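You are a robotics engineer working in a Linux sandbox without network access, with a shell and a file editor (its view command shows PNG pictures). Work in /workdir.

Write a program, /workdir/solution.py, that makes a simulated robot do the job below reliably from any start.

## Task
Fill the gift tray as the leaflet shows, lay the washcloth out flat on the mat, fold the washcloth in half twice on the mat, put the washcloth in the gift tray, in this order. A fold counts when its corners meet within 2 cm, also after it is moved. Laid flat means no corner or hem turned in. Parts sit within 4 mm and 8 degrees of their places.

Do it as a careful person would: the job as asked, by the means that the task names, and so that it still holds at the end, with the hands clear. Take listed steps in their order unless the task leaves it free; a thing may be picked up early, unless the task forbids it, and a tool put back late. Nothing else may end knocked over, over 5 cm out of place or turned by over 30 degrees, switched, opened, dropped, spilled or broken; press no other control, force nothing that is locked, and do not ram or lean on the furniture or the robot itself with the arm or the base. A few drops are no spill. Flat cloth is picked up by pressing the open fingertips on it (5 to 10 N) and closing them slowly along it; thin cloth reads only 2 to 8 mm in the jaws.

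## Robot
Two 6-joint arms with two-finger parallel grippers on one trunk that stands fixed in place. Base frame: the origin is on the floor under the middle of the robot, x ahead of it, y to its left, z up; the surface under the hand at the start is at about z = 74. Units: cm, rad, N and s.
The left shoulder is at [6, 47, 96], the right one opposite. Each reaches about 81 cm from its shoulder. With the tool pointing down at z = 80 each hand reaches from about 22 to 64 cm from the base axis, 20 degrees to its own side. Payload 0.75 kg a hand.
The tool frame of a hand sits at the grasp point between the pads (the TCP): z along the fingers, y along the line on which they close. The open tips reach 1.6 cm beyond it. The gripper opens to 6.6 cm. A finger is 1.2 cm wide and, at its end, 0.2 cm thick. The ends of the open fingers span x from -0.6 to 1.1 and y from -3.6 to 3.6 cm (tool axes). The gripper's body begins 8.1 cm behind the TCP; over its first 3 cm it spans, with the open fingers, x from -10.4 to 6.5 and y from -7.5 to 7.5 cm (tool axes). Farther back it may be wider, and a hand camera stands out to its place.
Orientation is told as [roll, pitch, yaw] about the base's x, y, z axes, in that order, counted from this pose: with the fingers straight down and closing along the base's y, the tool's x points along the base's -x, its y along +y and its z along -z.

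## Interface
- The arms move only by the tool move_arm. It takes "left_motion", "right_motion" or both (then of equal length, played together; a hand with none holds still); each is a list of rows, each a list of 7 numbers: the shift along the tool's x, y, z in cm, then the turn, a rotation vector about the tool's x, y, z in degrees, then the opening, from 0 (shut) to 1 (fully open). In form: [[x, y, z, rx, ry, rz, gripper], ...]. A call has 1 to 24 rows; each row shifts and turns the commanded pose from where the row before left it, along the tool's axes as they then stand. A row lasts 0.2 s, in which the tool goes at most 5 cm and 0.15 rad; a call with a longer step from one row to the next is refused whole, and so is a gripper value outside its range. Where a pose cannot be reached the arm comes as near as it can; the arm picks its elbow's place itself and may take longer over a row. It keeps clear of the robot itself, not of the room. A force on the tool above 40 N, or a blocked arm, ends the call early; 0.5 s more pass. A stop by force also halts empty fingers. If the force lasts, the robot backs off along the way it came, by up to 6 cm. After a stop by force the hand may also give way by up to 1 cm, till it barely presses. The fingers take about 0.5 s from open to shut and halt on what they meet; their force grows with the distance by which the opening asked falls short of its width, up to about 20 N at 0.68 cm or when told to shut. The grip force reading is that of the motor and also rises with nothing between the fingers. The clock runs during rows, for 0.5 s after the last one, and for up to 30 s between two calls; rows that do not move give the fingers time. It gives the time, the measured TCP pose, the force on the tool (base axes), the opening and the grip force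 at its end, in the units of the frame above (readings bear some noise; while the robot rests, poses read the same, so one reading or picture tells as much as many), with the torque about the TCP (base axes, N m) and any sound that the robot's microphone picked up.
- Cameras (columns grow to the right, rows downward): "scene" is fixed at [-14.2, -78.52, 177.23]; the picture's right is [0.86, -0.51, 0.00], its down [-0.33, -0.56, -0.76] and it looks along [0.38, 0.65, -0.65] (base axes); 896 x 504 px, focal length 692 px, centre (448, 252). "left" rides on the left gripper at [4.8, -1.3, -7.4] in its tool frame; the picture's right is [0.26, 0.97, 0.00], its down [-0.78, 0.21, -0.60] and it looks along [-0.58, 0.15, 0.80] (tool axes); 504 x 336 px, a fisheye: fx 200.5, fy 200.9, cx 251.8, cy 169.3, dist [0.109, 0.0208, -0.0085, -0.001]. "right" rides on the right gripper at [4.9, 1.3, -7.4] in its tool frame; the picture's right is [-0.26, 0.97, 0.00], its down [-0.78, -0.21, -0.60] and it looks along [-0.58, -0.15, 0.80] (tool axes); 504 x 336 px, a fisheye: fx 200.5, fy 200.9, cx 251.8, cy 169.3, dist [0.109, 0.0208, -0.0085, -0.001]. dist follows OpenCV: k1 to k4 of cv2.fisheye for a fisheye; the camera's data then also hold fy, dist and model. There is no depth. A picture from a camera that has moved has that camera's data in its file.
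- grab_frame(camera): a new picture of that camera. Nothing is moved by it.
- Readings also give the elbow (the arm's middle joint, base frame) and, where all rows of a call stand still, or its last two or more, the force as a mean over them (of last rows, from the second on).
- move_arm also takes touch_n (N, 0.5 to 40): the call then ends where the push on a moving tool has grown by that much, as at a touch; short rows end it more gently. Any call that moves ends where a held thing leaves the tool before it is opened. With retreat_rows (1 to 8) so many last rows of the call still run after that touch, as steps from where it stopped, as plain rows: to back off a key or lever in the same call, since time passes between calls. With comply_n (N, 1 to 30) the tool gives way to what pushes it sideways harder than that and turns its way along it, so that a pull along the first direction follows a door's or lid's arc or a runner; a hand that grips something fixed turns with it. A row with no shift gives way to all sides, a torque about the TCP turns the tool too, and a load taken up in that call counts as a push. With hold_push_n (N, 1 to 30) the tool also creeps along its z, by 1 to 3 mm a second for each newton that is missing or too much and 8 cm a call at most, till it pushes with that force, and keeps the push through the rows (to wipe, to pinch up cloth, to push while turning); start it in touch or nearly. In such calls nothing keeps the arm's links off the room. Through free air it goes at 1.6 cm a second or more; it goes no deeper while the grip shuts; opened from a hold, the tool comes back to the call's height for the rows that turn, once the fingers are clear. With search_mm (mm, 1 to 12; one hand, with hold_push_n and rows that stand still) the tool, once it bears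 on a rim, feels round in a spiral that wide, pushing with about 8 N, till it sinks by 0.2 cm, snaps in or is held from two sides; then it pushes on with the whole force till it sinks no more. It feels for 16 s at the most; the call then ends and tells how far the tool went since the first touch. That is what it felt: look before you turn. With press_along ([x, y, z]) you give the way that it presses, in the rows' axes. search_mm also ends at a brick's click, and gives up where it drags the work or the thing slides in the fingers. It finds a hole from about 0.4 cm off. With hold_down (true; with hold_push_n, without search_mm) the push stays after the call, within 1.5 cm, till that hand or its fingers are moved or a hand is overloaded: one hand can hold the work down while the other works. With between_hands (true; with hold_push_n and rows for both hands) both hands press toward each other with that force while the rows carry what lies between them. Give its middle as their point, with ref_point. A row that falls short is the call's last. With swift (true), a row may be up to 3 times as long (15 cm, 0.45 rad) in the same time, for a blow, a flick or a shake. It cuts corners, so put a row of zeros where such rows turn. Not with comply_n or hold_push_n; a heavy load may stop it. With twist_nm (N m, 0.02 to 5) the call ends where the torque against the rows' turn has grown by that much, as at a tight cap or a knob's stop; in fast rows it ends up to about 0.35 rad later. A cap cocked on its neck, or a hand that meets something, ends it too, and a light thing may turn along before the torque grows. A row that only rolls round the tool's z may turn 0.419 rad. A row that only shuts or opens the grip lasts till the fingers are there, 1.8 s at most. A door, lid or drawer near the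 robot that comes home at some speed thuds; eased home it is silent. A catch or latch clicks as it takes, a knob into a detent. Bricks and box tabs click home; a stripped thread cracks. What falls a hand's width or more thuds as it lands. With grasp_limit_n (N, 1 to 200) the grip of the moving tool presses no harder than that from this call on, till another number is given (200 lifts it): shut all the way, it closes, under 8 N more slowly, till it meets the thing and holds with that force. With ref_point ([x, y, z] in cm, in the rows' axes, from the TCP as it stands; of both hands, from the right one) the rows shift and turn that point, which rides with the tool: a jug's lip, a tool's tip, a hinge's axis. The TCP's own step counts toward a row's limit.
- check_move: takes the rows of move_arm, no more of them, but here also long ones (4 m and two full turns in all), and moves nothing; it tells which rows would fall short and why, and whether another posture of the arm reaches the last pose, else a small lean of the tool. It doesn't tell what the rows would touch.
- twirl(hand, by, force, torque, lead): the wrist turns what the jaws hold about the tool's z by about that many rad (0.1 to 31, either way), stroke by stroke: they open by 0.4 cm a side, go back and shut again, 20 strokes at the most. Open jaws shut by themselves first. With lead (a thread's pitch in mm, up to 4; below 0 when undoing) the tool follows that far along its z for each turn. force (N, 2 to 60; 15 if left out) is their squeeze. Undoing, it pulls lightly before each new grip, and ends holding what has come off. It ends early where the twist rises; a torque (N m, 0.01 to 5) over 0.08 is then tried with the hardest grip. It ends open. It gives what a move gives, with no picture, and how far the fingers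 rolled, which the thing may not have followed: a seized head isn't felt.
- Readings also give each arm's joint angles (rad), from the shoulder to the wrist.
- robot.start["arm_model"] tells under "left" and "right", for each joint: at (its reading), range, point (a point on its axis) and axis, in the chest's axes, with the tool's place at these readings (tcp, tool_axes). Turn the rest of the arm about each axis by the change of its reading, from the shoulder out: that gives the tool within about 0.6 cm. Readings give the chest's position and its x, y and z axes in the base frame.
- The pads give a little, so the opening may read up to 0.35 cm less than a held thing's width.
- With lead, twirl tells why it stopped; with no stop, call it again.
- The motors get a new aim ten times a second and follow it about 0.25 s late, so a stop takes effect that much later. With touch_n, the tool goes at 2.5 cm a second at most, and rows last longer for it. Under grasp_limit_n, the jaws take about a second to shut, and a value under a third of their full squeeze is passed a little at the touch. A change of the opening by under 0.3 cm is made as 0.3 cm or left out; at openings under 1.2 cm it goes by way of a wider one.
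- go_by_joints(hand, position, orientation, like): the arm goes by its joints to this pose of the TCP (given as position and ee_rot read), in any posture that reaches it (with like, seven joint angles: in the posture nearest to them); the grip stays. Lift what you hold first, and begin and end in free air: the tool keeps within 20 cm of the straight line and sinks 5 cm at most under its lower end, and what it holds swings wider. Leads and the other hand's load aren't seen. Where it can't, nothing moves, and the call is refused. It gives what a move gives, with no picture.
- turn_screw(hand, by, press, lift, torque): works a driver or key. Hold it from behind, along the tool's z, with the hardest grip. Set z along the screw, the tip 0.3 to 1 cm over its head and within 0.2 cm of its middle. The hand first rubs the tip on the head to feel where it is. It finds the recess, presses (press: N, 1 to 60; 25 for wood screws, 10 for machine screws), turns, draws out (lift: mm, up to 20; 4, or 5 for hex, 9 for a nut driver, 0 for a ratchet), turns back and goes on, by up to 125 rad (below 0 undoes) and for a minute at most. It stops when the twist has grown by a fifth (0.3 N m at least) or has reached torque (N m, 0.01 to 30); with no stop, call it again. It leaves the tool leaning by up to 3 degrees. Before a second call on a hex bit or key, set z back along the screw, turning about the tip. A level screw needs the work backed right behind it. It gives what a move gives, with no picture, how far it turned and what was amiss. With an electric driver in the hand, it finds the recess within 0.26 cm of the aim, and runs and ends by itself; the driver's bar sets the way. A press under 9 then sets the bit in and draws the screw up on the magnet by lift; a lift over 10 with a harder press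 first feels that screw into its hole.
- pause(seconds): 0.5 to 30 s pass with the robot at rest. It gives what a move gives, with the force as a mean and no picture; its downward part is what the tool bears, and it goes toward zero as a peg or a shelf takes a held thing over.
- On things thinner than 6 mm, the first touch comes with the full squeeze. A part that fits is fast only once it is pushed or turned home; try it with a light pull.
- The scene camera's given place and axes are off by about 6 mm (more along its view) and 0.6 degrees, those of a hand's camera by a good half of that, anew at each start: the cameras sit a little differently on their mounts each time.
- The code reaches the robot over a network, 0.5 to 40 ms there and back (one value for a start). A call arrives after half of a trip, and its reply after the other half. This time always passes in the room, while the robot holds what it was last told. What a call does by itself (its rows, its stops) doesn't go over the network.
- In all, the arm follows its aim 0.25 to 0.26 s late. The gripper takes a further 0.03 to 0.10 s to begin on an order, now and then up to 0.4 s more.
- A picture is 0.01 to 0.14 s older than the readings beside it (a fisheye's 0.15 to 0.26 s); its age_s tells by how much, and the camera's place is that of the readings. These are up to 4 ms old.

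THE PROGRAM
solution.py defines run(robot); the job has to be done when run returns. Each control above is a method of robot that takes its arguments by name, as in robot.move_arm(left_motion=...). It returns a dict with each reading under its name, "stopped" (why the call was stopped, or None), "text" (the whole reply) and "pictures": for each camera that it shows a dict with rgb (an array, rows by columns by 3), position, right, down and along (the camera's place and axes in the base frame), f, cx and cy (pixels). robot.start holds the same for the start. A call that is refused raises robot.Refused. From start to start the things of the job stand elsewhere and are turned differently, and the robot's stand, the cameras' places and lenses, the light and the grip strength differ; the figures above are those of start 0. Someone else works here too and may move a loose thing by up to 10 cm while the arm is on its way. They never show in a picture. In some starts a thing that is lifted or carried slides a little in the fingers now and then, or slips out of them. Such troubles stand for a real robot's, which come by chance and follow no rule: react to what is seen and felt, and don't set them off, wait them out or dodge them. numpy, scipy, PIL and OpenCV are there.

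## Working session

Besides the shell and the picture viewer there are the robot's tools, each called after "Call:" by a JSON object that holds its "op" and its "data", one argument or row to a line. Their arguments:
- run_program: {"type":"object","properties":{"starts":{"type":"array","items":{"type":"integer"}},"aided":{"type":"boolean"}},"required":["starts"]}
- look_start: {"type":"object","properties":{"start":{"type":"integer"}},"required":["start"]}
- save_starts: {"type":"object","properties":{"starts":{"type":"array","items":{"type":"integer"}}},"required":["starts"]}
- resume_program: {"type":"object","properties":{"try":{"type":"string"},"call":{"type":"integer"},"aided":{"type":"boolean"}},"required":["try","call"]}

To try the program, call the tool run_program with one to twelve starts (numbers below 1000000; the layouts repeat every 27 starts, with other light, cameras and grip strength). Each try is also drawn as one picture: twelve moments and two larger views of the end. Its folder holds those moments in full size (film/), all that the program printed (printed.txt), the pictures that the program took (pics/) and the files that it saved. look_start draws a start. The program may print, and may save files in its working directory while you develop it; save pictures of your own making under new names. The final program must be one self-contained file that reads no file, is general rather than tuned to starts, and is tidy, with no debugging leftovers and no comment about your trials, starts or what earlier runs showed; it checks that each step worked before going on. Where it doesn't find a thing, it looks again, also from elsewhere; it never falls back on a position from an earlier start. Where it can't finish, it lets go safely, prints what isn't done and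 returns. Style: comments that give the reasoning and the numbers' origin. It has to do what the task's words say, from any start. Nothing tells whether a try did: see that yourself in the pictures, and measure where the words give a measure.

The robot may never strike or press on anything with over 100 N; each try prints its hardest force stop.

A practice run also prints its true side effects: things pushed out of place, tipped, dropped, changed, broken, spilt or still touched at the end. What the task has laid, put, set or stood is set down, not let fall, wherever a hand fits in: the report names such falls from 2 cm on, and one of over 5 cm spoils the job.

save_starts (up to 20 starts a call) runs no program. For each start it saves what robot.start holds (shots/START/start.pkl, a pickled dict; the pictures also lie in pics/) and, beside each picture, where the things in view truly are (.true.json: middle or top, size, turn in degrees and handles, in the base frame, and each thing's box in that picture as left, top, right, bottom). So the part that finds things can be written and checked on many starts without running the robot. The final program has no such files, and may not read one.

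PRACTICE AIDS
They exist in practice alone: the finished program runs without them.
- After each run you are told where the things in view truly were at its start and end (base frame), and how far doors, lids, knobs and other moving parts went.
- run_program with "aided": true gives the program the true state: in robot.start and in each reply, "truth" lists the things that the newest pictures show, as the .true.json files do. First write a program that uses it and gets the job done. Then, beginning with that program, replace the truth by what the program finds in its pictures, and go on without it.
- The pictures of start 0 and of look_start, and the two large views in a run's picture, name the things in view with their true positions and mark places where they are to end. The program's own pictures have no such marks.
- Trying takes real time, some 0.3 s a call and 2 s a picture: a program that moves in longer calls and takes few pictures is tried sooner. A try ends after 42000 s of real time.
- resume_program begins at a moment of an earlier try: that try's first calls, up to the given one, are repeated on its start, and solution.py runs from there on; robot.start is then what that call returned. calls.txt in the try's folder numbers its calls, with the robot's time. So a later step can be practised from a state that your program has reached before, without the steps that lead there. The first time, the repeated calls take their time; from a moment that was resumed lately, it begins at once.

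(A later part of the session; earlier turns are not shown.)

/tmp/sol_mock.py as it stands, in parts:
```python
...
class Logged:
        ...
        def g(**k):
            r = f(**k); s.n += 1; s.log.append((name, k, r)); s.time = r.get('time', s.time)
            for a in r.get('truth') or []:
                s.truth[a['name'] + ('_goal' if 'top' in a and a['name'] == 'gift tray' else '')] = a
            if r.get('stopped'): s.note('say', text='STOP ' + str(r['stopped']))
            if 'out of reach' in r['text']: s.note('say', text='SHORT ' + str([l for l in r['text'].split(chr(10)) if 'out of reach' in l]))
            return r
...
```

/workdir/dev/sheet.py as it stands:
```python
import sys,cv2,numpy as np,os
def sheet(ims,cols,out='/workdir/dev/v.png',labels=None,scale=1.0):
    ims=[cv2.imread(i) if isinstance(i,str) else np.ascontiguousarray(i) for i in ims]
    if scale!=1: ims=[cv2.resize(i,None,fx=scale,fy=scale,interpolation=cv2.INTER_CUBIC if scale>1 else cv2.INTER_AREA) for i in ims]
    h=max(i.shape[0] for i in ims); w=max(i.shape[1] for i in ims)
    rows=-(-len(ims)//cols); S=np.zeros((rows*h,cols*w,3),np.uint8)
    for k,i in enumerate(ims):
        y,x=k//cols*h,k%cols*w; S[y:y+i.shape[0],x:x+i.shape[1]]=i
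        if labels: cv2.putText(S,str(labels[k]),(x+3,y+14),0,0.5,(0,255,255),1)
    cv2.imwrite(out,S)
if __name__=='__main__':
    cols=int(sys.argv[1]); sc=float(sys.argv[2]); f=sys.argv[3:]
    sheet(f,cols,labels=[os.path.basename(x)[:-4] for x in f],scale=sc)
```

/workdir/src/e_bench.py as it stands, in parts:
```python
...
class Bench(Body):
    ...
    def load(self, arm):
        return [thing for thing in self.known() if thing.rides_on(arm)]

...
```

```bash
cd /workdir && cat dev/rd.py | head -30 && cat > dev/t_e10.py <<'E'
import sys,pickle,numpy as np
from scipy.spatial.distance import cdist
np.set_printoptions(precision=1,suppress=True,linewidth=220)
for run in sys.argv[1:]:
    log=pickle.load(open(f'/workdir/runs/{run}/log.pkl','rb')); print('==',run)
    for name,k,r in log:
        if name!='note': continue
        if k['tag']=='say' and any(w in k['text'] for w in ('LOST','UNFOLD','TEST','Trace','STOP','SHORT')): print('   ',k['n'],k['text'][:150].replace('\n',' '))
        if k['tag']!='state' or k['name'] in('seen','hang','down'): continue
        C=np.array(k['C']); g=cdist(C[:,:2],C[:,:2]); s=f"{k['n']:3d} t{k['time']:.0f} {k['name']:7s}"
        if k['name']=='FLAT': print(s,k['open']); continue
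        if k['name']=='fold1':
            o=np.argsort(C[:,1]); d=[]
            for a,b in (o[:2],o[2:]):
                if C[a,2]>C[b,2]: a,b=b,a
                d.append((C[b]-C[a]))
            print(s,*d,round(k['stray'],1)); continue
        if 'way' in k: u=k['way']; ref=k['tip']
        else: u=k['out']; ref=k.get('point',C.mean(0))
        v=np.cross([0,0,1],u); L=np.c_[(C-ref)@u,(C-ref)@v,C[:,2]-74.2]
        print(s,f"gap {g.max():4.1f}",' '.join(f"({a:.1f} {b:.1f} {c:.1f})" for a,b,c in L),*[f"{key}={np.round(k[key],2) if key not in ('op','var') else k[key]}" for key in ('op','var','w','depth') if key in k])
E
python3 dev/t_e10.py 020_start190 020_start191 020_start199
```

```text
import sys,pickle,glob; sys.path.insert(0,'/workdir/dev')
import os,time
SRC=sorted(glob.glob('/workdir/src/[a-y]_*.py'))
exec(''.join(open(f).read() for f in SRC))
from sheet import sheet
np.set_printoptions(precision=2,suppress=True,linewidth=200)
def rd(run): return pickle.load(open(f'/workdir/runs/{run}/log.pkl','rb'))
def calls(log): return [e for e in log if e[0] not in ('note','start')]
def tdict(tr): return {a['name']+('_goal' if 'top' in a and a['name']=='gift tray' else ''):a for a in tr or []}
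def views(log, final=True):
    """Views of a log; calibration pictures get the final calibration"""
    st=log[0][2]; arms={h:Arm(h,st) for h in ('left','right')}; out=[]; tr=tdict(st.get('truth'))
    cal=[k for n,k,r in log if n=='note' and k['tag']=='cal']
    for n,k,r in log:
        if r.get('truth'): tr={**tr,**tdict(r['truth'])}
        if n=='grab_frame': pic=r['pictures'][k['camera']]
        if n=='note' and k['tag']=='view':
            a=arms[k['arm']]; a.q=k['q']; a.errors=k['errors']; a.mounts=k['mounts']; a.width=k['width']
            if final and cal and k['n']<=cal[0]['n']: a.errors=cal[0]['errors'][a.name]; a.mounts=cal[0]['mounts'][a.name]
            v=View(pic,a.tool@a.mount(),a); v.balance(k['colour']); v.truth=tr; v.n=k['n']; v.width=a.width; out.append(v)
    return out
def bgr(v): return np.uint8(v.rgb[:,:,::-1]).copy()
def TPv(v,name): a=v.truth[name]; return upright(*a['centre'],a.get('yaw',0))
def rectify(v,F,xr,yr,res,z=0):
    X,Y=np.meshgrid(np.arange(xr[0],xr[1],res),np.arange(yr[1],yr[0],-res))
    uv=v.project(apply(F,np.stack([X,Y,np.full_like(X,z)],-1))).astype(np.float32)
    return cv2.remap(bgr(v),uv[...,0],uv[...,1],cv2.INTER_CUBIC)
def says(run, grep=''):
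    for n,k,r in rd(run):
        if n=='note' and k['tag']=='say' and grep in k['text']: print(f"[{k['n']} t{k['time']:.0f}]",k['text'])
== 020_start190
115 t148 FLAT    1.0
130 t173 fold1   [ 1.3 -0.   0.4] [1.7 0.6 0.4] 0.8
    130 TEST fold2 (5, 0, 1.0) 0
141 t194 swept   gap  3.3 (-14.1 6.7 1.0) (-12.1 6.6 2.0) (-11.0 7.9 0.3) (-13.6 7.0 0.6) var=(20, (0, 0, 30, 35), 12) w=0.78
144 t201 swept   gap  4.2 (-14.2 5.8 0.8) (-12.1 6.5 1.9) (-10.4 7.5 0.4) (-13.7 6.0 0.3) var=(12, (0, 0, 0, 0), 24) w=0.71
147 t209 swept   gap  3.9 (-14.2 5.9 0.8) (-11.8 6.8 1.9) (-10.7 7.6 0.3) (-13.6 6.1 0.3) var=(20, (0, 0, 0, 0), 12) w=0.71
150 t218 swept   gap  3.4 (-13.8 6.0 0.3) (-11.9 6.9 2.0) (-10.6 7.3 0.3) (-12.1 4.6 0.2) var=(20, (-20, -20, -5, 0), 12) w=0.71
156 t224 fold2   gap  3.3 (1.2 1.3 0.3) (0.3 -0.6 2.0) (-0.4 -1.7 0.3) (-1.1 1.1 0.2)
160 t232 look    gap  3.3 (1.2 1.3 0.3) (0.3 -0.6 2.0) (-0.4 -1.7 0.3) (-1.1 1.1 0.2) depth=1.98
163 t234 look    gap  3.3 (1.2 1.3 0.3) (0.3 -0.6 2.0) (-0.4 -1.7 0.3) (-1.1 1.1 0.2) depth=1.9
167 t243 shut    gap  1.8 (0.7 -0.1 1.0) (-0.3 -0.3 3.2) (-1.0 -0.9 0.3) (-0.3 -0.3 0.2) op=full w=0.43
    168 STOP stopped in row 1 (right hand): the force on the tool passed its limit at 40 N (the readings are from after the stop); the commanded pose is now t
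169 t246 open    gap  4.0 (1.1 1.3 0.6) (-0.1 -0.5 1.9) (-1.2 -2.0 0.3) (0.3 1.2 0.3) op=full
172 t248 look    gap  4.0 (1.1 1.3 0.6) (-0.1 -0.5 1.9) (-1.2 -2.0 0.3) (0.3 1.2 0.3) depth=2.55
176 t254 shut    gap  1.9 (1.4 0.1 1.2) (0.1 -0.3 3.4) (-0.5 0.1 0.1) (0.3 -0.1 0.3) op=full w=0.53
178 t256 open    gap  4.3 (0.9 1.6 0.5) (-0.2 -0.5 2.0) (-1.3 -2.1 0.3) (0.5 1.0 0.3) op=full
181 t258 look    gap  4.3 (0.9 1.6 0.5) (-0.2 -0.5 2.0) (-1.3 -2.1 0.3) (0.5 1.0 0.3) depth=2.48
185 t264 shut    gap  3.2 (3.9 1.2 2.8) (2.5 -1.7 2.8) (2.4 -0.9 0.1) (4.0 0.8 0.8) op=deep w=0.96
186 t268 hanging gap  3.4 (4.1 1.4 21.9) (2.7 -1.7 21.8) (3.3 0.3 18.1) (4.0 0.4 19.2) w=0.9
188 t273 laid    gap 14.5 (3.9 1.4 2.6) (2.5 -1.7 2.4) (-8.1 -6.7 0.4) (3.7 1.5 0.3) w=0.87
190 t276 open    gap 15.2 (3.7 2.8 0.4) (3.2 0.3 1.6) (-9.4 -5.0 0.4) (2.5 2.0 0.3) op=deep
193 t278 look    gap 15.2 (3.7 2.8 0.4) (3.1 0.3 1.6) (-9.4 -5.1 0.4) (2.5 1.9 0.3) depth=2.45
196 t280 look    gap 15.2 (3.7 2.8 0.4) (3.1 0.3 1.6) (-9.4 -5.1 0.4) (2.5 1.9 0.3) depth=2.64
    200 UNFOLD
270 t386 FLAT    0.99
285 t415 fold1   [1.7 0.1 0.4] [1.1 0.4 0.7] 0.4
    285 TEST fold2 (5, 0, 1.0) 0
296 t438 swept   gap  5.4 (-10.5 6.5 0.3) (-14.7 4.4 0.3) (-15.0 4.3 0.9) (-14.0 2.4 1.5) var=(12, (0, 0, 0, 0), 24) w=0.78
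299 t446 swept   gap  5.4 (-11.3 6.6 0.4) (-14.6 4.4 0.3) (-14.9 4.4 0.9) (-14.0 1.9 1.6) var=(20, (0, 0, 0, 0), 12) w=0.78
302 t455 swept   gap  5.4 (-11.3 6.4 0.4) (-14.6 4.4 0.3) (-15.0 4.5 1.0) (-14.1 1.8 1.5) var=(20, (-20, -20, -5, 0), 12) w=0.78
305 t463 swept   gap  5.9 (-12.4 6.1 0.4) (-15.4 3.6 0.3) (-15.9 3.4 0.8) (-14.5 0.5 1.6) var=(20, (0, 0, 30, 35), 12) w=0.74
308 t472 swept   gap  6.1 (-12.0 5.8 0.4) (-15.2 3.3 0.3) (-15.7 3.2 0.9) (-14.3 0.1 1.5) var=(20, (0, 0, 0, 0), 12) w=0.71
314 t479 fold2   gap  6.1 (-0.6 -3.5 0.4) (1.0 0.4 0.3) (1.2 0.6 0.9) (-1.6 2.5 1.5)
318 t484 look    gap  6.1 (-0.6 -3.5 0.4) (1.0 0.4 0.3) (1.2 0.6 0.9) (-1.6 2.5 1.5) depth=1.75
321 t486 look    gap  6.1 (-0.6 -3.5 0.4) (1.0 0.4 0.3) (1.2 0.6 0.9) (-1.6 2.5 1.5) depth=1.84
325 t500 shut    gap  4.9 (-0.6 -2.0 0.4) (-0.6 -0.5 0.3) (-0.0 -0.4 0.5) (-1.7 2.8 2.3) op=full w=0.74
327 t502 open    gap  6.5 (-0.7 -3.8 0.4) (0.8 0.4 0.3) (1.3 0.6 0.8) (-1.5 2.7 1.6) op=full
330 t504 look    gap  6.5 (-0.7 -3.8 0.4) (0.8 0.4 0.3) (1.3 0.6 0.8) (-1.5 2.7 1.6) depth=2.1
334 t514 shut    gap  3.4 (-0.7 -0.5 0.1) (-0.5 -0.1 0.3) (0.3 -0.1 0.7) (-1.6 2.7 2.3) op=full w=0.31
336 t517 open    gap  6.4 (-0.7 -3.7 0.4) (0.8 0.3 0.3) (1.3 0.6 1.0) (-1.5 2.7 1.5) op=full
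339 t519 look    gap  6.4 (-0.7 -3.7 0.4) (0.8 0.3 0.3) (1.3 0.6 1.0) (-1.5 2.7 1.5) depth=1.97
343 t528 shut    gap  3.4 (-1.1 -0.2 0.3) (-0.5 -0.1 0.3) (0.1 -0.1 0.6) (-1.6 2.9 2.3) op=carry w=0.47
344 t532 hanging gap 13.0 (-0.9 -0.2 23.8) (-0.2 -0.1 23.8) (0.4 0.0 24.1) (-12.3 -2.7 2.6) w=0.47
346 t538 laid    gap 27.6 (-16.5 0.9 1.0) (-0.3 -0.2 0.7) (0.3 -0.1 1.1) (-27.3 0.8 4.0) w=0.4
348 t540 open    gap 29.0 (-5.4 -0.7 0.8) (11.4 -1.5 0.6) (11.3 -0.9 1.9) (-17.2 3.1 2.1) op=carry
351 t542 look    gap 29.0 (-5.4 -0.7 0.8) (11.4 -1.5 0.6) (11.3 -0.9 1.9) (-17.2 3.1 2.1) depth=3.2
354 t544 look    gap 29.0 (-5.4 -0.7 0.8) (11.4 -1.5 0.6) (11.3 -0.9 1.9) (-17.2 3.1 2.1) depth=3.21
== 020_start191
 94 t127 FLAT    1.0
109 t160 fold1   [ 0.6 -0.5  0.4] [ 0.8 -0.2  1.3] 0.5
    109 TEST fold2 (5, -2.5, 1.0) 0
120 t179 swept   gap  3.0 (-12.6 7.6 0.3) (-10.6 7.2 1.1) (-10.0 7.8 1.9) (-9.6 7.1 0.3) var=(12, (0, 0, 0, 0), 24) w=0.78
123 t187 swept   gap  4.1 (-12.8 7.6 0.3) (-10.8 7.1 1.1) (-10.3 7.5 1.8) (-8.7 8.2 0.3) var=(20, (0, 0, 0, 0), 12) w=0.78
126 t195 swept   gap  4.0 (-12.5 8.1 0.3) (-10.7 7.1 0.9) (-10.7 6.9 1.5) (-10.2 4.8 0.3) var=(20, (-20, -20, -5, 0), 12) w=0.74
129 t203 swept   gap  3.2 (-14.1 6.0 0.3) (-11.3 6.9 0.9) (-11.0 6.8 1.7) (-11.0 5.5 0.3) var=(20, (0, 0, 30, 35), 12) w=0.74
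137 t216 fold2   gap  3.1 (1.1 1.9 0.3) (0.1 -0.9 0.9) (-0.1 -0.9 1.7) (-1.2 -0.1 0.3)
141 t221 look    gap  3.1 (1.1 1.9 0.3) (0.1 -0.9 0.9) (-0.1 -0.9 1.7) (-1.2 -0.1 0.3) depth=2.06
144 t223 look    gap  3.1 (1.1 1.9 0.3) (0.1 -0.9 0.9) (-0.1 -0.9 1.7) (-1.2 -0.1 0.3) depth=2.07
148 t233 shut    gap  3.8 (1.3 -0.4 1.6) (-0.4 -0.2 0.5) (-0.3 -0.2 1.5) (-2.3 0.9 0.3) op=full w=0.62
150 t236 open    gap  3.1 (1.3 1.4 1.3) (0.1 -0.7 0.8) (-0.0 -0.7 1.5) (-1.4 0.0 0.3) op=full
153 t237 look    gap  3.1 (1.3 1.4 1.3) (0.1 -0.7 0.8) (-0.0 -0.7 1.5) (-1.4 0.0 0.3) depth=2.72
157 t244 shut    gap  3.7 (2.0 -0.0 1.7) (0.1 -0.4 0.5) (0.4 -0.4 1.4) (-1.7 0.1 0.2) op=full w=0.66
159 t247 open    gap  3.4 (1.5 1.3 1.5) (0.1 -0.6 0.5) (0.1 -0.6 1.3) (-1.7 -0.0 0.3) op=full
162 t249 look    gap  3.4 (1.5 1.3 1.5) (0.1 -0.6 0.5) (0.1 -0.6 1.3) (-1.7 -0.0 0.3) depth=3.2
166 t255 shut    gap  3.5 (2.6 0.2 2.3) (0.9 -0.7 1.3) (1.1 -0.8 2.4) (-0.9 -0.3 0.5) op=carry w=0.82
167 t258 hanging gap  3.8 (3.3 0.0 23.6) (1.4 -0.6 23.0) (1.9 -0.9 24.0) (-0.5 -0.1 23.0) w=0.74
169 t263 laid    gap  3.5 (2.7 0.4 2.8) (1.0 -0.4 1.8) (1.2 -0.5 3.0) (-0.8 -0.0 1.1) w=0.74
171 t266 open    gap  3.9 (1.8 0.5 1.9) (0.1 -0.5 1.0) (0.2 -0.4 2.4) (-2.1 0.4 0.4) op=carry
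174 t267 look    gap  3.9 (1.8 0.5 1.9) (0.1 -0.5 1.0) (0.2 -0.4 2.4) (-2.1 0.4 0.4) depth=3.63
178 t273 shut    gap  3.8 (3.1 -0.2 2.3) (1.2 -0.6 1.3) (1.2 -0.7 2.3) (-0.7 -0.2 0.7) op=full w=0.82
180 t276 open    gap  3.9 (1.9 0.7 2.3) (-0.0 -0.3 1.1) (0.1 -0.6 2.1) (-2.0 0.3 0.6) op=full
183 t278 look    gap  3.9 (1.9 0.7 2.3) (-0.0 -0.3 1.1) (0.1 -0.6 2.1) (-2.0 0.3 0.6) depth=4.02
187 t284 shut    gap  3.7 (5.4 0.4 2.9) (3.6 -0.7 1.5) (3.5 -1.6 1.6) (1.7 0.2 1.2) op=deep w=1.48
188 t288 hanging gap  4.0 (6.1 0.4 20.0) (3.8 -0.8 18.7) (3.9 -1.6 18.8) (2.0 0.2 19.5) w=1.44
190 t292 laid    gap  3.7 (5.7 0.5 3.1) (3.8 -0.8 1.5) (3.8 -1.5 1.8) (1.9 0.3 1.3) w=1.4
192 t295 open    gap  4.0 (1.9 0.8 2.3) (-0.1 -0.3 0.6) (0.3 -1.5 1.6) (-2.1 1.0 0.8) op=deep
195 t297 look    gap  4.0 (1.9 0.8 2.3) (-0.1 -0.3 0.6) (0.3 -1.5 1.6) (-2.1 1.0 0.8) depth=3.18
199 t303 shut    gap  3.8 (2.5 -0.9 2.3) (0.5 -0.8 0.6) (0.7 -0.9 1.4) (-1.2 -0.4 0.9) op=full w=0.82
201 t306 open    gap  3.9 (1.9 0.5 2.3) (-0.0 -0.3 0.8) (0.2 -0.7 1.6) (-2.1 0.5 0.9) op=full
204 t308 look    gap  3.9 (1.9 0.5 2.3) (-0.0 -0.3 0.8) (0.2 -0.7 1.6) (-2.1 0.5 0.9) depth=3.42
208 t314 shut    gap  3.8 (3.0 -0.8 2.9) (1.0 -0.8 1.0) (1.4 -1.1 1.6) (-0.8 -0.6 1.2) op=carry w=0.86
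209 t318 hanging gap  4.1 (4.2 -1.1 23.3) (1.7 -0.4 22.4) (2.2 -0.9 22.8) (0.1 -0.3 23.4) w=0.82
211 t322 laid    gap  3.8 (3.3 -0.6 3.0) (1.3 -0.3 1.3) (1.7 -0.6 1.9) (-0.4 0.0 1.5) w=0.82
213 t325 open    gap  4.3 (2.1 0.7 2.5) (-0.0 -0.4 1.0) (0.1 -0.7 1.7) (-2.2 0.4 1.0) op=carry
216 t327 look    gap  4.3 (2.1 0.7 2.5) (-0.0 -0.4 1.0) (0.1 -0.7 1.7) (-2.2 0.4 1.0) depth=4.56
    220 UNFOLD
    228 LOST the right hand missed the cloth
    280 SHORT ['left hand out of reach, approached as far as the arm can: row 13 (row 13: the arm would meet the other arm; short by 1.5 cm and 0.122 rad)', '
    280 LOST a hand was stopped on its way
341 t500 FLAT    1.0
356 t528 fold1   [ 1.7 -0.7  1. ] [ 1.1 -0.4  0.3] 0.7
    356 TEST fold2 (5, -2.5, 1.0) 0
367 t550 swept   gap  3.8 (-9.9 8.1 1.3) (-9.6 7.6 2.5) (-9.4 7.6 0.4) (-13.3 7.5 0.3) var=(20, (0, 0, 0, 0), 12) w=0.7
370 t558 swept   gap  4.4 (-9.7 8.5 1.3) (-9.9 7.4 2.5) (-8.6 8.4 0.7) (-13.0 8.0 0.3) var=(20, (-20, -20, -5, 0), 12) w=0.7
373 t566 swept   gap  5.1 (-10.1 8.6 1.3) (-9.8 7.7 2.5) (-9.2 8.7 0.8) (-14.2 7.3 0.3) var=(20, (0, 0, 30, 35), 12) w=0.7
376 t573 swept   gap  4.8 (-10.1 8.3 1.2) (-9.6 7.7 2.5) (-9.4 8.0 0.7) (-14.0 6.8 0.3) var=(12, (0, 0, 0, 0), 24) w=0.66
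379 t581 swept   gap  4.8 (-9.9 8.6 1.2) (-9.3 7.9 2.5) (-9.2 8.3 0.7) (-13.9 7.3 0.3) var=(20, (0, 0, 0, 0), 12) w=0.66
385 t588 fold2   gap  4.9 (0.2 -0.8 1.2) (-0.7 -1.1 2.5) (-0.5 -1.4 0.7) (1.0 3.2 0.3)
389 t593 look    gap  4.9 (0.2 -0.8 1.2) (-0.7 -1.1 2.5) (-0.5 -1.4 0.7) (1.0 3.2 0.3) depth=1.43
393 t600 shut    gap  1.5 (0.4 -0.4 1.2) (-0.4 -0.4 2.7) (-0.2 -0.2 0.1) (1.1 -0.4 0.5) op=wide w=0.51
395 t603 open    gap  4.9 (0.3 -1.0 1.3) (-0.6 -0.6 2.3) (-0.5 -1.5 0.6) (0.8 3.2 0.3) op=wide
398 t605 look    gap  4.9 (0.3 -1.0 1.2) (-0.6 -0.6 2.3) (-0.5 -1.5 0.6) (0.8 3.2 0.3) depth=1.16
402 t614 shut    gap  2.2 (-0.9 -1.0 0.6) (-1.6 -1.0 2.4) (-0.7 -2.4 0.3) (-0.4 -0.2 0.2) op=full w=0.27
    403 STOP stopped in row 1 (right hand): the force on the tool passed its limit at 40 N (the readings are from after the stop); the commanded pose is now t
404 t617 open    gap  4.7 (0.2 -0.8 0.7) (-0.6 -0.5 1.8) (-0.4 -1.6 0.3) (0.8 2.9 0.3) op=full
407 t619 look    gap  4.7 (0.2 -0.8 0.7) (-0.6 -0.5 1.8) (-0.4 -1.6 0.3) (0.8 2.9 0.3) depth=1.19
411 t625 shut    gap  1.6 (-0.5 -0.2 1.6) (-1.1 -0.4 3.0) (-0.7 -0.2 0.3) (0.5 -0.1 0.2) op=full w=0.51
413 t628 open    gap  4.0 (0.1 -1.0 1.0) (-0.4 -0.6 2.0) (-0.4 -1.1 0.4) (0.7 2.7 0.3) op=full
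416 t630 look    gap  4.0 (0.1 -1.0 1.0) (-0.4 -0.6 2.0) (-0.4 -1.1 0.4) (0.7 2.7 0.3) depth=1.46
420 t637 shut    gap  3.0 (2.6 -0.1 2.7) (1.5 -0.9 3.2) (2.3 -0.7 1.1) (3.1 1.6 1.2) op=deep w=1.21
421 t640 hanging gap  3.2 (3.5 -0.3 21.7) (2.5 -1.1 22.2) (2.8 -0.4 19.7) (3.5 2.0 19.6) w=1.13
423 t645 laid    gap  2.9 (3.0 0.0 3.2) (2.0 -0.7 3.5) (2.8 -0.4 0.3) (3.7 1.6 1.0) w=1.13
425 t647 open    gap  4.6 (0.2 -0.6 0.7) (-0.4 -0.2 3.2) (-0.6 -1.8 0.3) (0.7 2.6 0.3) op=deep
428 t649 look    gap  4.6 (0.2 -0.6 0.7) (-0.4 -0.2 1.8) (-0.6 -1.8 0.3) (0.7 2.6 0.3) depth=1.74
432 t659 shut    gap  1.2 (0.2 -0.0 1.7) (-0.5 -0.1 3.4) (-0.9 -0.4 0.2) (0.2 -0.0 0.3) op=full w=0.31
434 t662 open    gap  4.9 (0.4 -0.5 0.8) (-0.3 0.2 2.2) (-0.8 -2.2 0.3) (0.7 2.5 0.3) op=full
437 t664 look    gap  4.9 (0.4 -0.5 0.8) (-0.3 0.2 2.2) (-0.8 -2.2 0.3) (0.7 2.5 0.3) depth=1.72
441 t671 shut    gap  1.0 (0.2 -0.1 1.8) (-0.6 -0.3 3.5) (-0.8 -0.2 0.3) (-0.3 -0.1 0.2) op=carry w=0.27
442 t675 hanging gap 10.8 (1.0 -0.6 25.7) (-0.3 -11.0 4.6) (-0.5 -0.3 24.6) (-0.0 -0.2 24.5) w=0.27
444 t680 laid    gap 27.8 (0.4 -0.2 2.4) (-25.4 -10.6 2.1) (-0.7 -0.2 0.8) (-0.2 -0.1 0.9) w=0.27
446 t683 open    gap 30.1 (6.5 1.3 2.1) (-19.3 -8.2 2.1) (5.0 2.1 0.3) (7.8 4.9 0.3) op=carry
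449 t685 look    gap 30.1 (6.5 1.3 2.1) (-19.3 -8.2 2.1) (5.0 2.1 0.3) (7.8 4.9 0.3) depth=1.71
452 t686 look    gap 30.1 (6.5 1.3 2.1) (-19.3 -8.2 2.1) (5.0 2.1 0.3) (7.8 4.9 0.3) depth=1.64
== 020_start199
136 t174 FLAT    1.0
151 t198 fold1   [ 2.  -0.4  0.7] [ 0.6 -0.4  0.7] 1.0
    151 TEST fold2 (4, -4.5, 1.2) 0
162 t222 swept   gap 28.8 (-11.5 5.1 0.9) (-11.2 -1.5 2.3) (-12.7 11.0 0.3) (-3.4 -16.3 1.2) var=(12, (0, 0, 0, 0), 24) w=0.42
165 t230 swept   gap 27.8 (-9.1 7.9 0.3) (-11.8 -2.8 0.8) (-21.3 10.4 0.1) (-9.3 -14.7 0.4) var=(20, (0, 0, 0, 0), 12) w=0.42
168 t239 swept   gap 26.1 (-8.1 8.6 0.3) (-11.9 -1.4 0.8) (-20.8 8.6 0.3) (-5.6 -12.7 0.3) var=(20, (-20, -20, -5, 0), 12) w=0.42
171 t248 swept   gap 24.2 (-7.0 9.5 0.3) (-12.2 -0.8 0.8) (-22.7 8.1 0.3) (-6.7 -10.0 0.3) var=(20, (0, 0, 30, 35), 12) w=0.42
179 t256 fold2   gap 24.2 (9.2 -1.8 0.3) (-2.4 -0.9 0.8) (1.8 12.3 0.3) (-8.6 -9.6 0.3)
183 t262 look    gap 24.2 (9.2 -1.8 0.3) (-2.4 -0.9 0.8) (1.8 12.3 0.3) (-8.6 -9.6 0.3) depth=1.64
186 t264 look    gap 24.2 (9.2 -1.8 0.3) (-2.4 -0.9 0.8) (1.8 12.3 0.3) (-8.6 -9.6 0.3) depth=1.61
    190 UNFOLD
    198 LOST the right hand missed the cloth
256 t363 FLAT    1.0
271 t387 fold1   [ 1.9 -0.4  0.8] [ 1.2 -0.5  1.3] 0.6
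    271 TEST fold2 (4, -4.5, 1.2) 0
    279 LOST the pinch did not take both layers
    285 TEST fold2 (4, -4.5, 1.2) 0.6
    293 LOST the pinch did not take both layers
    299 TEST fold2 (4, -4.5, 1.2) 1.0
310 t454 swept   gap  3.9 (-8.8 3.2 0.9) (-9.6 5.1 0.7) (-11.0 2.5 3.3) (-11.8 1.8 1.5) var=(20, (0, 0, 0, 0), 12) w=0.44
313 t462 swept   gap  8.0 (-16.3 2.5 0.3) (-18.3 4.0 0.3) (-11.6 2.3 0.8) (-10.3 3.3 0.3) var=(20, (-20, -20, -5, 0), 12) w=0.44
316 t470 swept   gap 10.8 (-17.9 2.0 0.3) (-21.7 3.3 0.3) (-10.9 4.1 0.8) (-11.2 4.6 0.3) var=(20, (0, 0, 30, 35), 12) w=0.44
319 t477 swept   gap  9.5 (-16.0 1.5 0.3) (-20.2 2.5 0.3) (-10.7 3.4 0.8) (-10.9 4.4 0.3) var=(12, (0, 0, 0, 0), 24) w=0.44
322 t486 swept   gap 11.5 (-16.0 -1.3 0.3) (-22.1 1.5 0.6) (-10.7 3.1 0.8) (-11.3 3.8 0.3) var=(20, (0, 0, 0, 0), 12) w=0.44
328 t497 fold2   gap 11.4 (-3.2 0.3 0.3) (-1.7 6.8 0.6) (2.2 -3.8 0.8) (2.8 -3.3 0.3)
332 t502 look    gap 11.4 (-3.2 0.3 0.3) (-1.7 6.8 0.6) (2.2 -3.8 0.8) (2.8 -3.3 0.3) depth=1.43
335 t504 look    gap 11.4 (-3.2 0.3 0.3) (-1.7 6.8 0.6) (2.2 -3.8 0.8) (2.8 -3.3 0.3) depth=1.52
```

```bash
cd /workdir && python3 dev/t_e10.py 020_start200 020_start202 020_start208 020_start193 020_start192 020_start194 | grep -v " look " | sed 's/var=//; s/, /,/g' | cut -c1-150
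```

```text
== 020_start200
    60 LOST the cloth's tip is out of reach
136 t184 FLAT    0.99
151 t212 fold1   [0.1 0.3 0.7] [1.1 0.8 0.7] 0.8
    151 TEST fold2 (6.4,0,1.0) 0
162 t232 swept   gap  5.3 (-9.0 9.6 0.3) (-12.9 7.6 0.9) (-13.6 6.9 0.9) (-12.2 6.9 2.7) (20,(0,0,0,0),12) w=0.84
165 t241 swept   gap  6.5 (-8.5 10.1 0.3) (-12.8 7.6 0.9) (-13.9 6.4 0.9) (-12.4 6.7 2.5) (20,(-20,-20,-5,0),12) w=0.78
168 t249 swept   gap  5.9 (-9.5 9.7 0.3) (-13.4 7.1 0.9) (-14.0 5.9 1.0) (-12.3 6.5 2.7) (20,(0,0,30,35),12) w=0.74
171 t255 swept   gap  5.9 (-9.1 9.6 0.3) (-13.1 7.2 0.9) (-13.9 6.1 1.0) (-11.9 7.0 2.6) (12,(0,0,0,0),24) w=0.74
174 t263 swept   gap  5.2 (-9.2 3.9 0.3) (-13.1 7.3 0.9) (-13.9 5.9 1.0) (-12.1 6.9 3.1) (20,(0,0,0,0),12) w=0.74
180 t270 fold2   gap  5.2 (-3.6 -0.6 0.3) (1.6 -0.2 0.9) (1.2 1.3 1.0) (0.7 -0.6 2.8)
    191 STOP stopped in row 2 (right hand): the held thing left the tool; the commanded pose is now the measured one
191 t284 shut    gap  4.9 (-3.9 -0.4 0.6) (1.0 0.4 0.5) (0.4 0.8 0.8) (0.0 0.0 2.9) op=part w=2.39
193 t286 open    gap  5.4 (-3.6 -0.5 0.3) (1.7 -0.2 0.8) (1.2 1.3 0.8) (0.7 -0.6 2.6) op=part
200 t298 shut    gap  4.7 (-4.0 -0.0 0.4) (0.7 -0.2 0.2) (0.4 0.1 0.6) (-0.4 -0.3 3.0) op=full w=0.78
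202 t301 open    gap  5.2 (-3.6 -0.4 0.3) (1.7 -0.3 0.6) (1.2 1.3 0.7) (0.7 -0.5 2.4) op=full
209 t308 shut    gap  5.0 (-0.5 -0.6 0.3) (4.4 -0.2 2.3) (4.1 0.7 2.3) (2.9 -0.7 3.9) op=deep w=1.52
210 t312 hanging gap  5.1 (-0.2 -0.0 18.9) (4.9 0.4 19.7) (4.7 1.1 19.6) (3.8 -0.1 21.9) w=1.43
212 t316 laid    gap  4.8 (0.1 0.0 0.4) (4.9 0.3 2.3) (4.5 1.2 2.2) (3.4 -0.2 4.1) w=1.4
214 t319 open    gap  5.2 (-3.5 -0.4 0.7) (1.7 -0.2 0.8) (1.0 1.2 0.6) (0.9 -0.6 3.0) op=deep
221 t327 shut    gap  4.7 (-3.4 0.4 1.0) (1.3 0.2 0.9) (0.7 1.0 0.4) (0.6 0.2 3.3) op=part w=2.36
223 t329 open    gap  5.1 (-3.4 -0.2 0.6) (1.6 -0.1 0.7) (0.9 1.1 0.6) (0.9 -0.8 2.1) op=part
230 t338 shut    gap  4.9 (-3.4 0.5 1.4) (1.5 0.0 0.6) (1.0 0.7 0.7) (0.7 0.5 3.5) op=carry w=0.71
231 t342 hanging gap  5.2 (-3.3 -0.2 24.1) (1.6 -0.4 22.8) (1.2 0.3 23.0) (1.9 0.2 25.8) w=0.71
233 t347 laid    gap  5.3 (-3.7 0.2 1.8) (1.6 -0.4 1.2) (1.0 0.2 1.3) (0.8 -0.0 4.1) w=0.71
235 t350 open    gap  5.5 (-3.7 0.1 1.1) (1.7 -0.5 1.2) (1.2 0.8 0.9) (0.7 -0.4 3.0) op=carry
242 t358 shut    gap  5.4 (-3.3 0.5 1.5) (2.0 0.6 1.3) (1.5 0.8 1.1) (0.6 0.5 3.8) op=full w=0.87
244 t360 open    gap  6.0 (-4.0 0.2 1.3) (1.9 -0.6 1.1) (1.3 0.6 0.8) (0.8 -0.2 3.1) op=full
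251 t369 shut    gap  5.9 (-2.3 0.1 1.4) (3.6 -0.2 1.5) (3.2 1.5 1.3) (2.4 -0.5 3.2) op=mid w=1.71
252 t372 hanging gap  5.6 (-1.4 0.1 21.8) (4.1 -0.0 20.1) (3.7 1.5 20.0) (3.6 -0.3 22.1) w=1.67
254 t377 laid    gap  5.9 (-1.7 0.0 1.5) (4.1 -0.2 1.4) (3.8 1.4 1.3) (2.9 -0.4 3.2) w=1.67
256 t380 open    gap  6.2 (-4.3 -0.1 1.7) (1.9 -0.2 1.5) (1.5 1.0 1.8) (0.8 -0.7 3.4) op=mid
    263 UNFOLD
    315 LOST the left hand missed the cloth
377 t549 FLAT    1.0
392 t577 fold1   [ 1.9 -0.7  0.5] [ 1.5 -0.6  0.6] 0.7
    392 TEST fold2 (6.4,0,1.0) 0
403 t600 swept   gap  5.0 (-11.3 7.1 2.0) (-12.5 7.3 1.1) (-15.4 6.3 0.3) (-10.4 5.9 0.3) (20,(-20,-20,-5,0),12) w=0.93
406 t608 swept   gap  5.3 (-11.1 7.3 2.1) (-13.0 6.9 1.0) (-15.9 6.1 0.3) (-10.6 6.0 0.3) (20,(0,0,30,35),12) w=0.9
409 t614 swept   gap  5.8 (-9.7 8.5 2.3) (-12.3 8.1 1.3) (-15.4 7.2 0.3) (-10.6 6.9 0.3) (12,(0,0,0,0),24) w=0.9
412 t622 swept   gap  5.3 (-10.4 8.4 2.2) (-12.6 7.8 1.2) (-15.5 7.1 0.3) (-10.5 6.9 0.3) (20,(0,0,0,0),12) w=0.9
418 t629 fold2   gap  5.3 (-0.8 -1.9 2.2) (0.4 0.2 1.2) (2.1 2.5 0.3) (-1.7 -0.8 0.3)
    429 STOP stopped in row 1 (right hand): the held thing left the tool; the commanded pose is now the measured one
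429 t642 shut    gap  4.5 (-1.2 -2.8 1.2) (-0.4 -0.4 0.9) (1.3 0.9 0.6) (-2.4 -1.4 0.3) op=part w=2.14
431 t645 open    gap  5.2 (-0.7 -1.9 2.0) (0.5 0.0 1.2) (2.0 2.4 0.6) (-1.8 -0.5 0.3) op=part
438 t653 shut    gap  4.3 (-1.2 -2.4 1.1) (-0.5 -0.2 0.8) (1.7 -0.4 1.5) (-2.7 -0.7 0.2) op=full w=0.56
440 t656 open    gap  5.6 (-1.5 -1.8 4.0) (0.7 0.2 1.2) (2.5 2.2 0.3) (-1.7 -0.6 0.3) op=full
447 t664 shut    gap  4.5 (-1.0 -2.1 0.8) (-0.1 0.1 0.9) (2.1 -0.3 1.8) (-2.5 -0.4 0.2) op=carry w=0.59
448 t668 hanging gap 14.5 (-11.9 -2.6 3.8) (0.4 -0.1 22.8) (2.5 -0.4 23.3) (1.3 -5.3 0.3) w=0.59
450 t674 laid    gap 28.3 (-26.0 -2.4 0.3) (0.2 -0.2 2.3) (2.2 -0.5 3.3) (-22.7 -2.6 0.8) w=0.59
452 t676 open    gap 29.0 (-14.7 -1.5 0.3) (12.0 0.6 1.0) (14.0 2.6 1.1) (-11.4 -1.7 0.8) op=carry
== 020_start202
201 t283 FLAT    1.0
216 t311 fold1   [ 1.1 -0.9  1. ] [ 1.1 -0.4  0.5] 0.9
    216 TEST fold2 (5,0,1.0) 0
227 t333 swept   gap  4.7 (-14.2 9.0 0.3) (-11.7 7.1 0.3) (-9.8 10.5 2.2) (-10.6 9.9 0.4) (20,(0,0,30,35),12) w=0.59
230 t340 swept   gap  4.4 (-8.9 9.2 0.3) (-9.5 6.5 0.9) (-8.9 10.9 2.8) (-10.0 10.6 1.7) (12,(0,0,0,0),24) w=0.56
233 t348 swept   gap  5.0 (-13.4 9.9 0.3) (-10.7 6.2 0.3) (-9.1 11.0 1.7) (-9.9 10.7 0.3) (20,(0,0,0,0),12) w=0.56
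236 t356 swept   gap  6.1 (-13.2 9.8 0.3) (-10.5 4.8 0.3) (-9.5 10.8 1.8) (-10.1 10.6 0.5) (20,(-20,-20,-5,0),12) w=0.56
239 t362 swept   gap  5.3 (-13.2 10.1 0.3) (-10.7 5.6 0.3) (-9.3 10.7 1.8) (-10.2 10.7 0.5) (12,(0,0,0,0),24) w=0.56
245 t368 fold2   gap  5.4 (2.0 1.4 0.3) (-3.0 2.1 0.3) (0.3 -2.1 1.8) (0.7 -1.4 0.5)
256 t381 shut    gap  4.7 (0.7 0.8 0.7) (-3.9 1.3 0.9) (-1.1 -1.5 0.3) (-0.9 -0.7 0.4) op=part w=2.44
258 t383 open    gap  5.2 (2.3 1.5 0.6) (-2.8 2.1 0.3) (-0.2 -2.1 3.0) (0.7 -1.6 0.3) op=part
265 t395 shut    gap  4.8 (0.7 0.1 0.6) (-3.9 1.4 1.0) (-1.0 -1.5 0.6) (-1.2 -0.8 0.3) op=full w=0.42
267 t398 open    gap  5.7 (2.1 1.5 0.6) (-3.1 2.2 0.3) (0.5 -2.2 1.3) (0.5 -1.6 0.3) op=full
274 t406 shut    gap  5.1 (3.9 0.6 1.8) (-1.2 0.3 0.2) (1.5 -1.9 2.0) (2.7 -1.3 0.3) op=deep w=0.84
275 t409 hanging gap  5.1 (4.5 1.0 20.0) (-0.6 1.0 19.7) (2.3 -1.7 20.2) (3.0 -0.1 18.8) w=0.78
277 t414 laid    gap 13.7 (4.3 1.1 1.7) (-8.9 5.0 0.5) (1.8 -1.5 2.3) (3.1 -1.0 0.3) w=0.78
279 t417 open    gap 14.9 (3.9 0.3 0.3) (-9.4 5.4 0.6) (2.5 -2.9 2.6) (3.0 -2.8 0.6) op=deep
    289 UNFOLD
    297 LOST the right hand missed the cloth
353 t518 FLAT    1.0
368 t549 fold1   [ 1.  -0.8  0.1] [ 0.8 -0.3  0.6] 0.8
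    368 TEST fold2 (5,0,1.0) 0
379 t569 swept   gap  3.2 (-10.8 9.0 1.2) (-9.6 7.7 0.3) (-12.2 8.8 0.3) (-12.7 7.2 1.3) (12,(0,0,0,0),24) w=0.59
382 t577 swept   gap  3.0 (-10.5 9.5 1.6) (-9.7 8.0 0.3) (-11.9 9.0 0.3) (-12.7 8.1 1.4) (20,(0,0,0,0),12) w=0.56
385 t586 swept   gap  4.1 (-10.3 9.6 1.1) (-11.8 5.8 0.3) (-11.8 9.5 0.3) (-12.8 8.6 1.3) (20,(-20,-20,-5,0),12) w=0.56
388 t594 swept   gap  4.1 (-10.2 9.6 1.2) (-11.3 7.1 0.3) (-12.4 9.5 0.3) (-13.7 7.5 1.3) (20,(0,0,30,35),12) w=0.56
391 t603 swept   gap  4.5 (-9.7 9.8 0.7) (-11.0 6.7 0.3) (-12.6 9.0 0.3) (-13.5 7.3 0.5) (20,(0,0,0,0),12) w=0.53
397 t609 fold2   gap  4.4 (-0.0 -2.5 0.7) (-1.6 0.4 0.3) (1.2 0.1 0.3) (0.4 2.0 0.5)
405 t620 shut    gap  2.6 (0.5 0.2 0.2) (-1.2 0.4 0.3) (1.3 -0.1 2.0) (0.9 0.7 0.9) op=wide w=0.87
407 t623 open    gap  3.7 (0.0 -2.1 0.3) (-1.7 0.3 0.3) (1.1 0.1 0.9) (0.6 1.6 0.6) op=wide
414 t631 shut    gap  2.7 (-0.7 -0.8 0.4) (-1.7 -0.1 0.3) (1.0 -0.3 1.5) (0.2 0.6 0.8) op=part w=2.3
416 t633 open    gap  3.4 (0.2 -2.0 0.5) (-1.7 0.6 0.3) (1.1 0.2 1.0) (0.4 1.3 3.0) op=part
423 t644 shut    gap  2.7 (-0.7 -0.3 0.5) (-2.0 0.2 0.2) (0.7 -0.1 1.3) (0.2 0.2 1.0) op=full w=0.81
425 t647 open    gap  3.5 (0.2 -2.0 0.5) (-1.8 0.5 0.3) (1.0 -0.0 0.9) (0.6 1.5 1.0) op=full
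432 t659 shut    gap  2.9 (-0.6 -0.2 0.4) (-1.9 0.2 0.2) (1.0 -0.2 1.4) (0.4 0.3 0.9) op=carry w=0.81
433 t663 hanging gap  4.6 (-0.4 -0.3 23.6) (3.8 -2.3 1.1) (1.3 -0.4 24.2) (0.7 0.1 24.0) w=0.76
435 t668 laid    gap 12.9 (-0.5 -0.3 0.8) (-10.9 -5.1 0.3) (1.0 -0.1 2.0) (0.4 0.2 1.3) w=0.76
437 t671 open    gap 13.4 (2.1 -0.2 0.8) (-8.4 -4.4 0.3) (3.5 1.7 1.8) (2.8 2.9 1.0) op=carry
== 020_start208
151 t209 FLAT    1.0
166 t236 fold1   [ 0.7 -0.7  0.6] [1.2 0.1 0.6] 0.7
    166 TEST fold2 (6.4,-2.5,1.2) 0
177 t259 swept   gap  4.5 (-8.9 8.4 1.9) (-10.2 7.5 0.9) (-11.8 8.2 0.5) (-7.3 7.7 0.3) (20,(0,0,0,0),12) w=0.79
180 t267 swept   gap  5.3 (-8.3 9.1 1.8) (-10.0 8.0 0.9) (-11.7 8.8 0.5) (-6.4 8.0 0.3) (20,(-20,-20,-5,0),12) w=0.76
183 t276 swept   gap  4.5 (-8.8 8.6 1.8) (-10.7 7.6 0.9) (-12.5 8.5 0.6) (-8.1 7.4 0.3) (20,(0,0,30,35),12) w=0.75
186 t283 swept   gap  5.3 (-9.0 8.5 1.8) (-10.8 7.3 0.9) (-12.7 7.8 0.6) (-7.5 7.0 0.3) (12,(0,0,0,0),24) w=0.75
189 t291 swept   gap  6.3 (-8.7 8.8 1.8) (-10.3 7.8 0.9) (-12.3 8.6 0.6) (-6.1 8.0 0.4) (20,(0,0,0,0),12) w=0.75
195 t303 fold2   gap  6.2 (0.1 -0.8 1.8) (-0.1 1.1 0.9) (1.6 2.5 0.7) (-1.6 -2.8 0.4)
206 t321 shut    gap  4.4 (-1.0 -1.0 0.9) (-0.6 -0.1 1.1) (0.4 0.0 1.8) (-1.7 -3.8 0.3) op=full w=0.4
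208 t325 open    gap  5.7 (0.0 -0.8 1.3) (0.1 1.2 1.2) (1.3 2.3 1.5) (-1.4 -2.7 0.4) op=full
215 t333 shut    gap  4.3 (-1.3 -0.3 2.0) (-0.9 0.1 1.6) (0.7 0.0 1.6) (-1.6 -3.7 0.3) op=full w=0.29
217 t336 open    gap  5.6 (0.0 -0.6 1.4) (-0.1 1.2 1.5) (1.4 2.1 1.4) (-1.3 -2.7 0.4) op=full
224 t348 shut    gap  4.2 (2.2 -0.5 1.9) (1.1 0.3 2.9) (3.4 2.5 1.5) (0.7 -0.7 0.1) op=deep w=0.89
225 t352 hanging gap 10.0 (2.6 -0.5 21.8) (1.5 0.3 22.8) (11.3 -1.7 1.3) (9.0 -5.8 0.5) w=0.79
227 t357 laid    gap 14.2 (2.7 -0.5 1.6) (1.6 0.3 2.6) (-6.7 -3.6 0.3) (-9.7 -7.5 0.5) w=0.79
229 t361 open    gap 15.0 (5.8 2.0 0.8) (5.7 3.2 0.5) (-4.2 -0.9 0.3) (-7.3 -4.4 0.5) op=deep
    239 UNFOLD
285 t439 FLAT    1.0
300 t465 fold1   [ 0.8 -1.1  0.8] [ 0.3 -0.5  0.6] 0.5
    300 TEST fold2 (6.4,-2.5,1.2) 0
311 t488 swept   gap  3.5 (-10.5 8.2 0.3) (-7.9 6.8 0.3) (-11.2 7.2 1.5) (-11.4 6.3 0.6) (20,(-20,-20,-5,0),12) w=0.82
314 t496 swept   gap  5.1 (-11.2 8.4 0.3) (-7.4 7.8 0.5) (-11.5 6.7 1.6) (-11.9 5.5 0.9) (20,(0,0,30,35),12) w=0.82
317 t503 swept   gap  3.0 (-10.5 9.0 0.3) (-8.8 6.9 0.3) (-11.4 7.0 1.7) (-11.6 6.1 0.9) (12,(0,0,0,0),24) w=0.81
320 t511 swept   gap  3.4 (-10.5 9.1 0.3) (-8.8 7.0 0.3) (-11.3 7.0 1.7) (-11.6 5.9 0.9) (20,(0,0,0,0),12) w=0.81
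326 t519 fold2   gap  3.5 (1.6 -1.0 0.3) (-1.0 -1.4 0.3) (0.1 0.8 1.7) (-0.7 1.6 0.9)
337 t540 shut    gap  2.8 (1.7 -0.3 1.5) (-1.1 -0.3 0.6) (0.4 0.1 2.3) (-0.8 0.2 0.8) op=full w=0.85
339 t543 open    gap  3.1 (1.6 -0.5 0.6) (-1.0 -1.5 0.3) (0.3 0.6 2.0) (-0.9 1.3 0.8) op=full
346 t552 shut    gap  2.8 (1.6 -0.1 1.7) (-1.2 -0.3 1.0) (0.1 -0.3 2.9) (-1.0 0.2 0.7) op=full w=0.34
348 t556 open    gap  3.0 (1.6 -0.5 0.6) (-1.1 -1.6 0.3) (0.2 0.7 2.0) (-0.7 1.4 0.8) op=full
355 t564 shut    gap  3.1 (1.8 0.2 1.5) (-1.3 -0.1 0.8) (0.0 0.2 3.0) (-0.8 0.3 0.8) op=carry w=0.38
356 t568 hanging gap  9.4 (1.8 0.1 24.4) (7.7 -3.0 2.5) (-1.2 -0.1 26.7) (-0.8 0.2 23.7) w=0.36
358 t573 laid    gap 13.3 (1.9 0.2 1.9) (-9.5 -6.7 0.3) (-1.4 0.1 3.6) (-0.7 0.2 1.2) w=0.36
360 t576 open    gap 13.1 (4.2 1.3 1.6) (-7.0 -5.6 0.3) (1.0 1.4 2.7) (1.8 2.9 1.0) op=carry
== 020_start193
128 t182 FLAT    1.0
144 t215 fold1   [ 1.8 -0.7  0.3] [ 0.8 -0.1  1.6] 0.7
    144 TEST fold2 (5,0,1.4) 0
155 t236 swept   gap  4.4 (-10.8 8.0 0.3) (-14.8 6.1 0.3) (-12.4 7.0 1.7) (-12.9 5.4 2.1) (20,(-20,-20,-5,0),12) w=0.87
158 t244 swept   gap  4.7 (-11.3 8.5 0.3) (-15.4 6.2 0.3) (-12.8 7.1 1.7) (-12.9 5.7 2.2) (20,(0,0,30,35),12) w=0.86
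161 t251 swept   gap  5.7 (-10.5 8.5 0.3) (-15.3 5.6 0.3) (-12.6 6.9 1.6) (-12.7 5.8 2.1) (12,(0,0,0,0),24) w=0.86
164 t260 swept   gap  5.7 (-10.6 8.5 0.3) (-15.3 5.4 0.3) (-12.6 6.7 1.6) (-12.6 5.8 2.1) (20,(0,0,0,0),12) w=0.86
167 t267 swept   gap  5.9 (-10.2 8.6 0.3) (-15.2 5.6 0.3) (-12.6 6.9 1.5) (-12.8 5.6 2.1) (20,(-20,-20,-5,0),12) w=0.82
173 t274 fold2   gap  5.9 (-0.6 -3.2 0.3) (1.2 2.4 0.3) (0.1 -0.2 1.5) (-0.6 0.9 2.1)
184 t296 shut    gap  4.2 (-0.9 -4.0 0.3) (1.0 -0.2 0.2) (-0.6 -0.9 2.2) (-1.0 -0.4 2.4) op=full w=0.26
186 t300 open    gap  5.5 (-0.7 -2.9 0.3) (1.4 2.3 0.4) (0.0 -0.2 1.5) (-0.7 0.8 2.1) op=full
193 t313 shut    gap  3.9 (-0.9 -3.7 0.3) (0.7 -0.1 0.3) (-0.5 -1.6 2.0) (-1.0 -0.3 2.3) op=full w=0.25
195 t316 open    gap  5.4 (-0.7 -2.7 0.3) (1.4 2.3 0.5) (-0.0 -0.4 1.6) (-0.7 0.9 2.1) op=full
202 t328 shut    gap  3.8 (-1.0 -3.8 0.3) (0.3 -0.3 0.3) (-0.6 -1.2 2.3) (-1.0 -0.3 2.5) op=carry w=0.29
203 t333 hanging gap 14.8 (12.0 0.7 0.3) (0.2 0.1 23.3) (0.4 -2.0 0.8) (-2.8 1.2 1.6) w=0.28
    204 LOST the right hand cannot reach [34. 10. 76.]
    204 Traceback (most recent call last):   File "solution.py",line 2677,in cloth_main     corner,out,floor = corner_ops(p,near,kind,lay in RIGID)   
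== 020_start192
    128 LOST the insert would not go into the tray
    359 LOST the cloth's tip is no longer where it was
418 t555 FLAT    0.99
433 t586 fold1   [ 1.1 -0.8  0.9] [ 0.7 -0.3  0.6] 0.7
    433 TEST fold2 (5,0,1.0) 0
444 t612 swept   gap  3.3 (-12.8 8.8 0.3) (-10.0 8.3 0.3) (-11.2 8.8 2.2) (-13.3 7.9 0.7) (20,(0,0,0,0),12) w=0.66
447 t621 swept   gap  4.1 (-12.6 9.5 0.3) (-9.3 9.1 0.3) (-11.2 8.9 2.1) (-13.3 8.0 0.8) (20,(-20,-20,-5,0),12) w=0.63
450 t629 swept   gap  4.8 (-13.6 8.7 0.3) (-10.0 8.7 0.3) (-11.4 8.2 2.1) (-14.3 6.6 0.7) (20,(0,0,30,35),12) w=0.46
453 t636 swept   gap 15.1 (-21.3 4.8 0.1) (-11.9 8.0 0.3) (-8.6 11.3 2.0) (-21.4 3.3 0.5) (12,(0,0,0,0),24) w=0.43
456 t644 swept   gap 18.2 (-21.4 2.6 0.1) (-11.7 8.0 0.3) (-8.4 11.2 0.3) (-22.4 -0.4 0.6) (20,(0,0,0,0),12) w=0.4
462 t650 fold2   gap 18.2 (-1.7 5.8 0.2) (1.8 -4.7 0.3) (4.5 -8.5 0.3) (-4.5 7.4 0.6)
== 020_start194
    108 LOST the insert is not in its seat
    159 LOST the insert is not in its seat
447 t576 FLAT    1.0
462 t605 fold1   [ 0.8 -0.8  1. ] [-0.6 -0.6  0.1] 0.7
    462 TEST fold2 (5,-1.5,1.0) 0
473 t626 swept   gap  4.6 (-13.2 8.9 0.3) (-10.4 7.7 0.3) (-9.0 10.7 2.0) (-9.8 9.9 0.3) (20,(0,0,30,35),12) w=0.55
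476 t634 swept   gap  4.3 (-13.1 8.7 0.3) (-9.8 6.8 0.3) (-9.2 10.4 1.7) (-9.6 10.0 0.3) (12,(0,0,0,0),24) w=0.5
479 t642 swept   gap  4.7 (-12.9 9.5 0.3) (-8.9 7.2 0.3) (-8.8 10.7 1.9) (-9.2 10.7 0.3) (20,(0,0,0,0),12) w=0.47
482 t650 swept   gap  5.8 (-8.4 8.1 0.3) (-11.2 5.0 0.9) (-9.3 10.3 2.4) (-10.2 10.7 0.3) (20,(-20,-20,-5,0),12) w=0.45
485 t656 swept   gap  8.5 (-14.2 6.7 0.3) (-11.1 3.3 2.8) (-8.6 10.8 0.6) (-16.1 6.9 0.8) (12,(0,0,0,0),24) w=0.45
491 t662 fold2   gap  8.5 (-0.6 1.6 0.3) (-3.1 -2.2 2.8) (4.7 -2.9 0.7) (-0.9 3.5 0.8)
```

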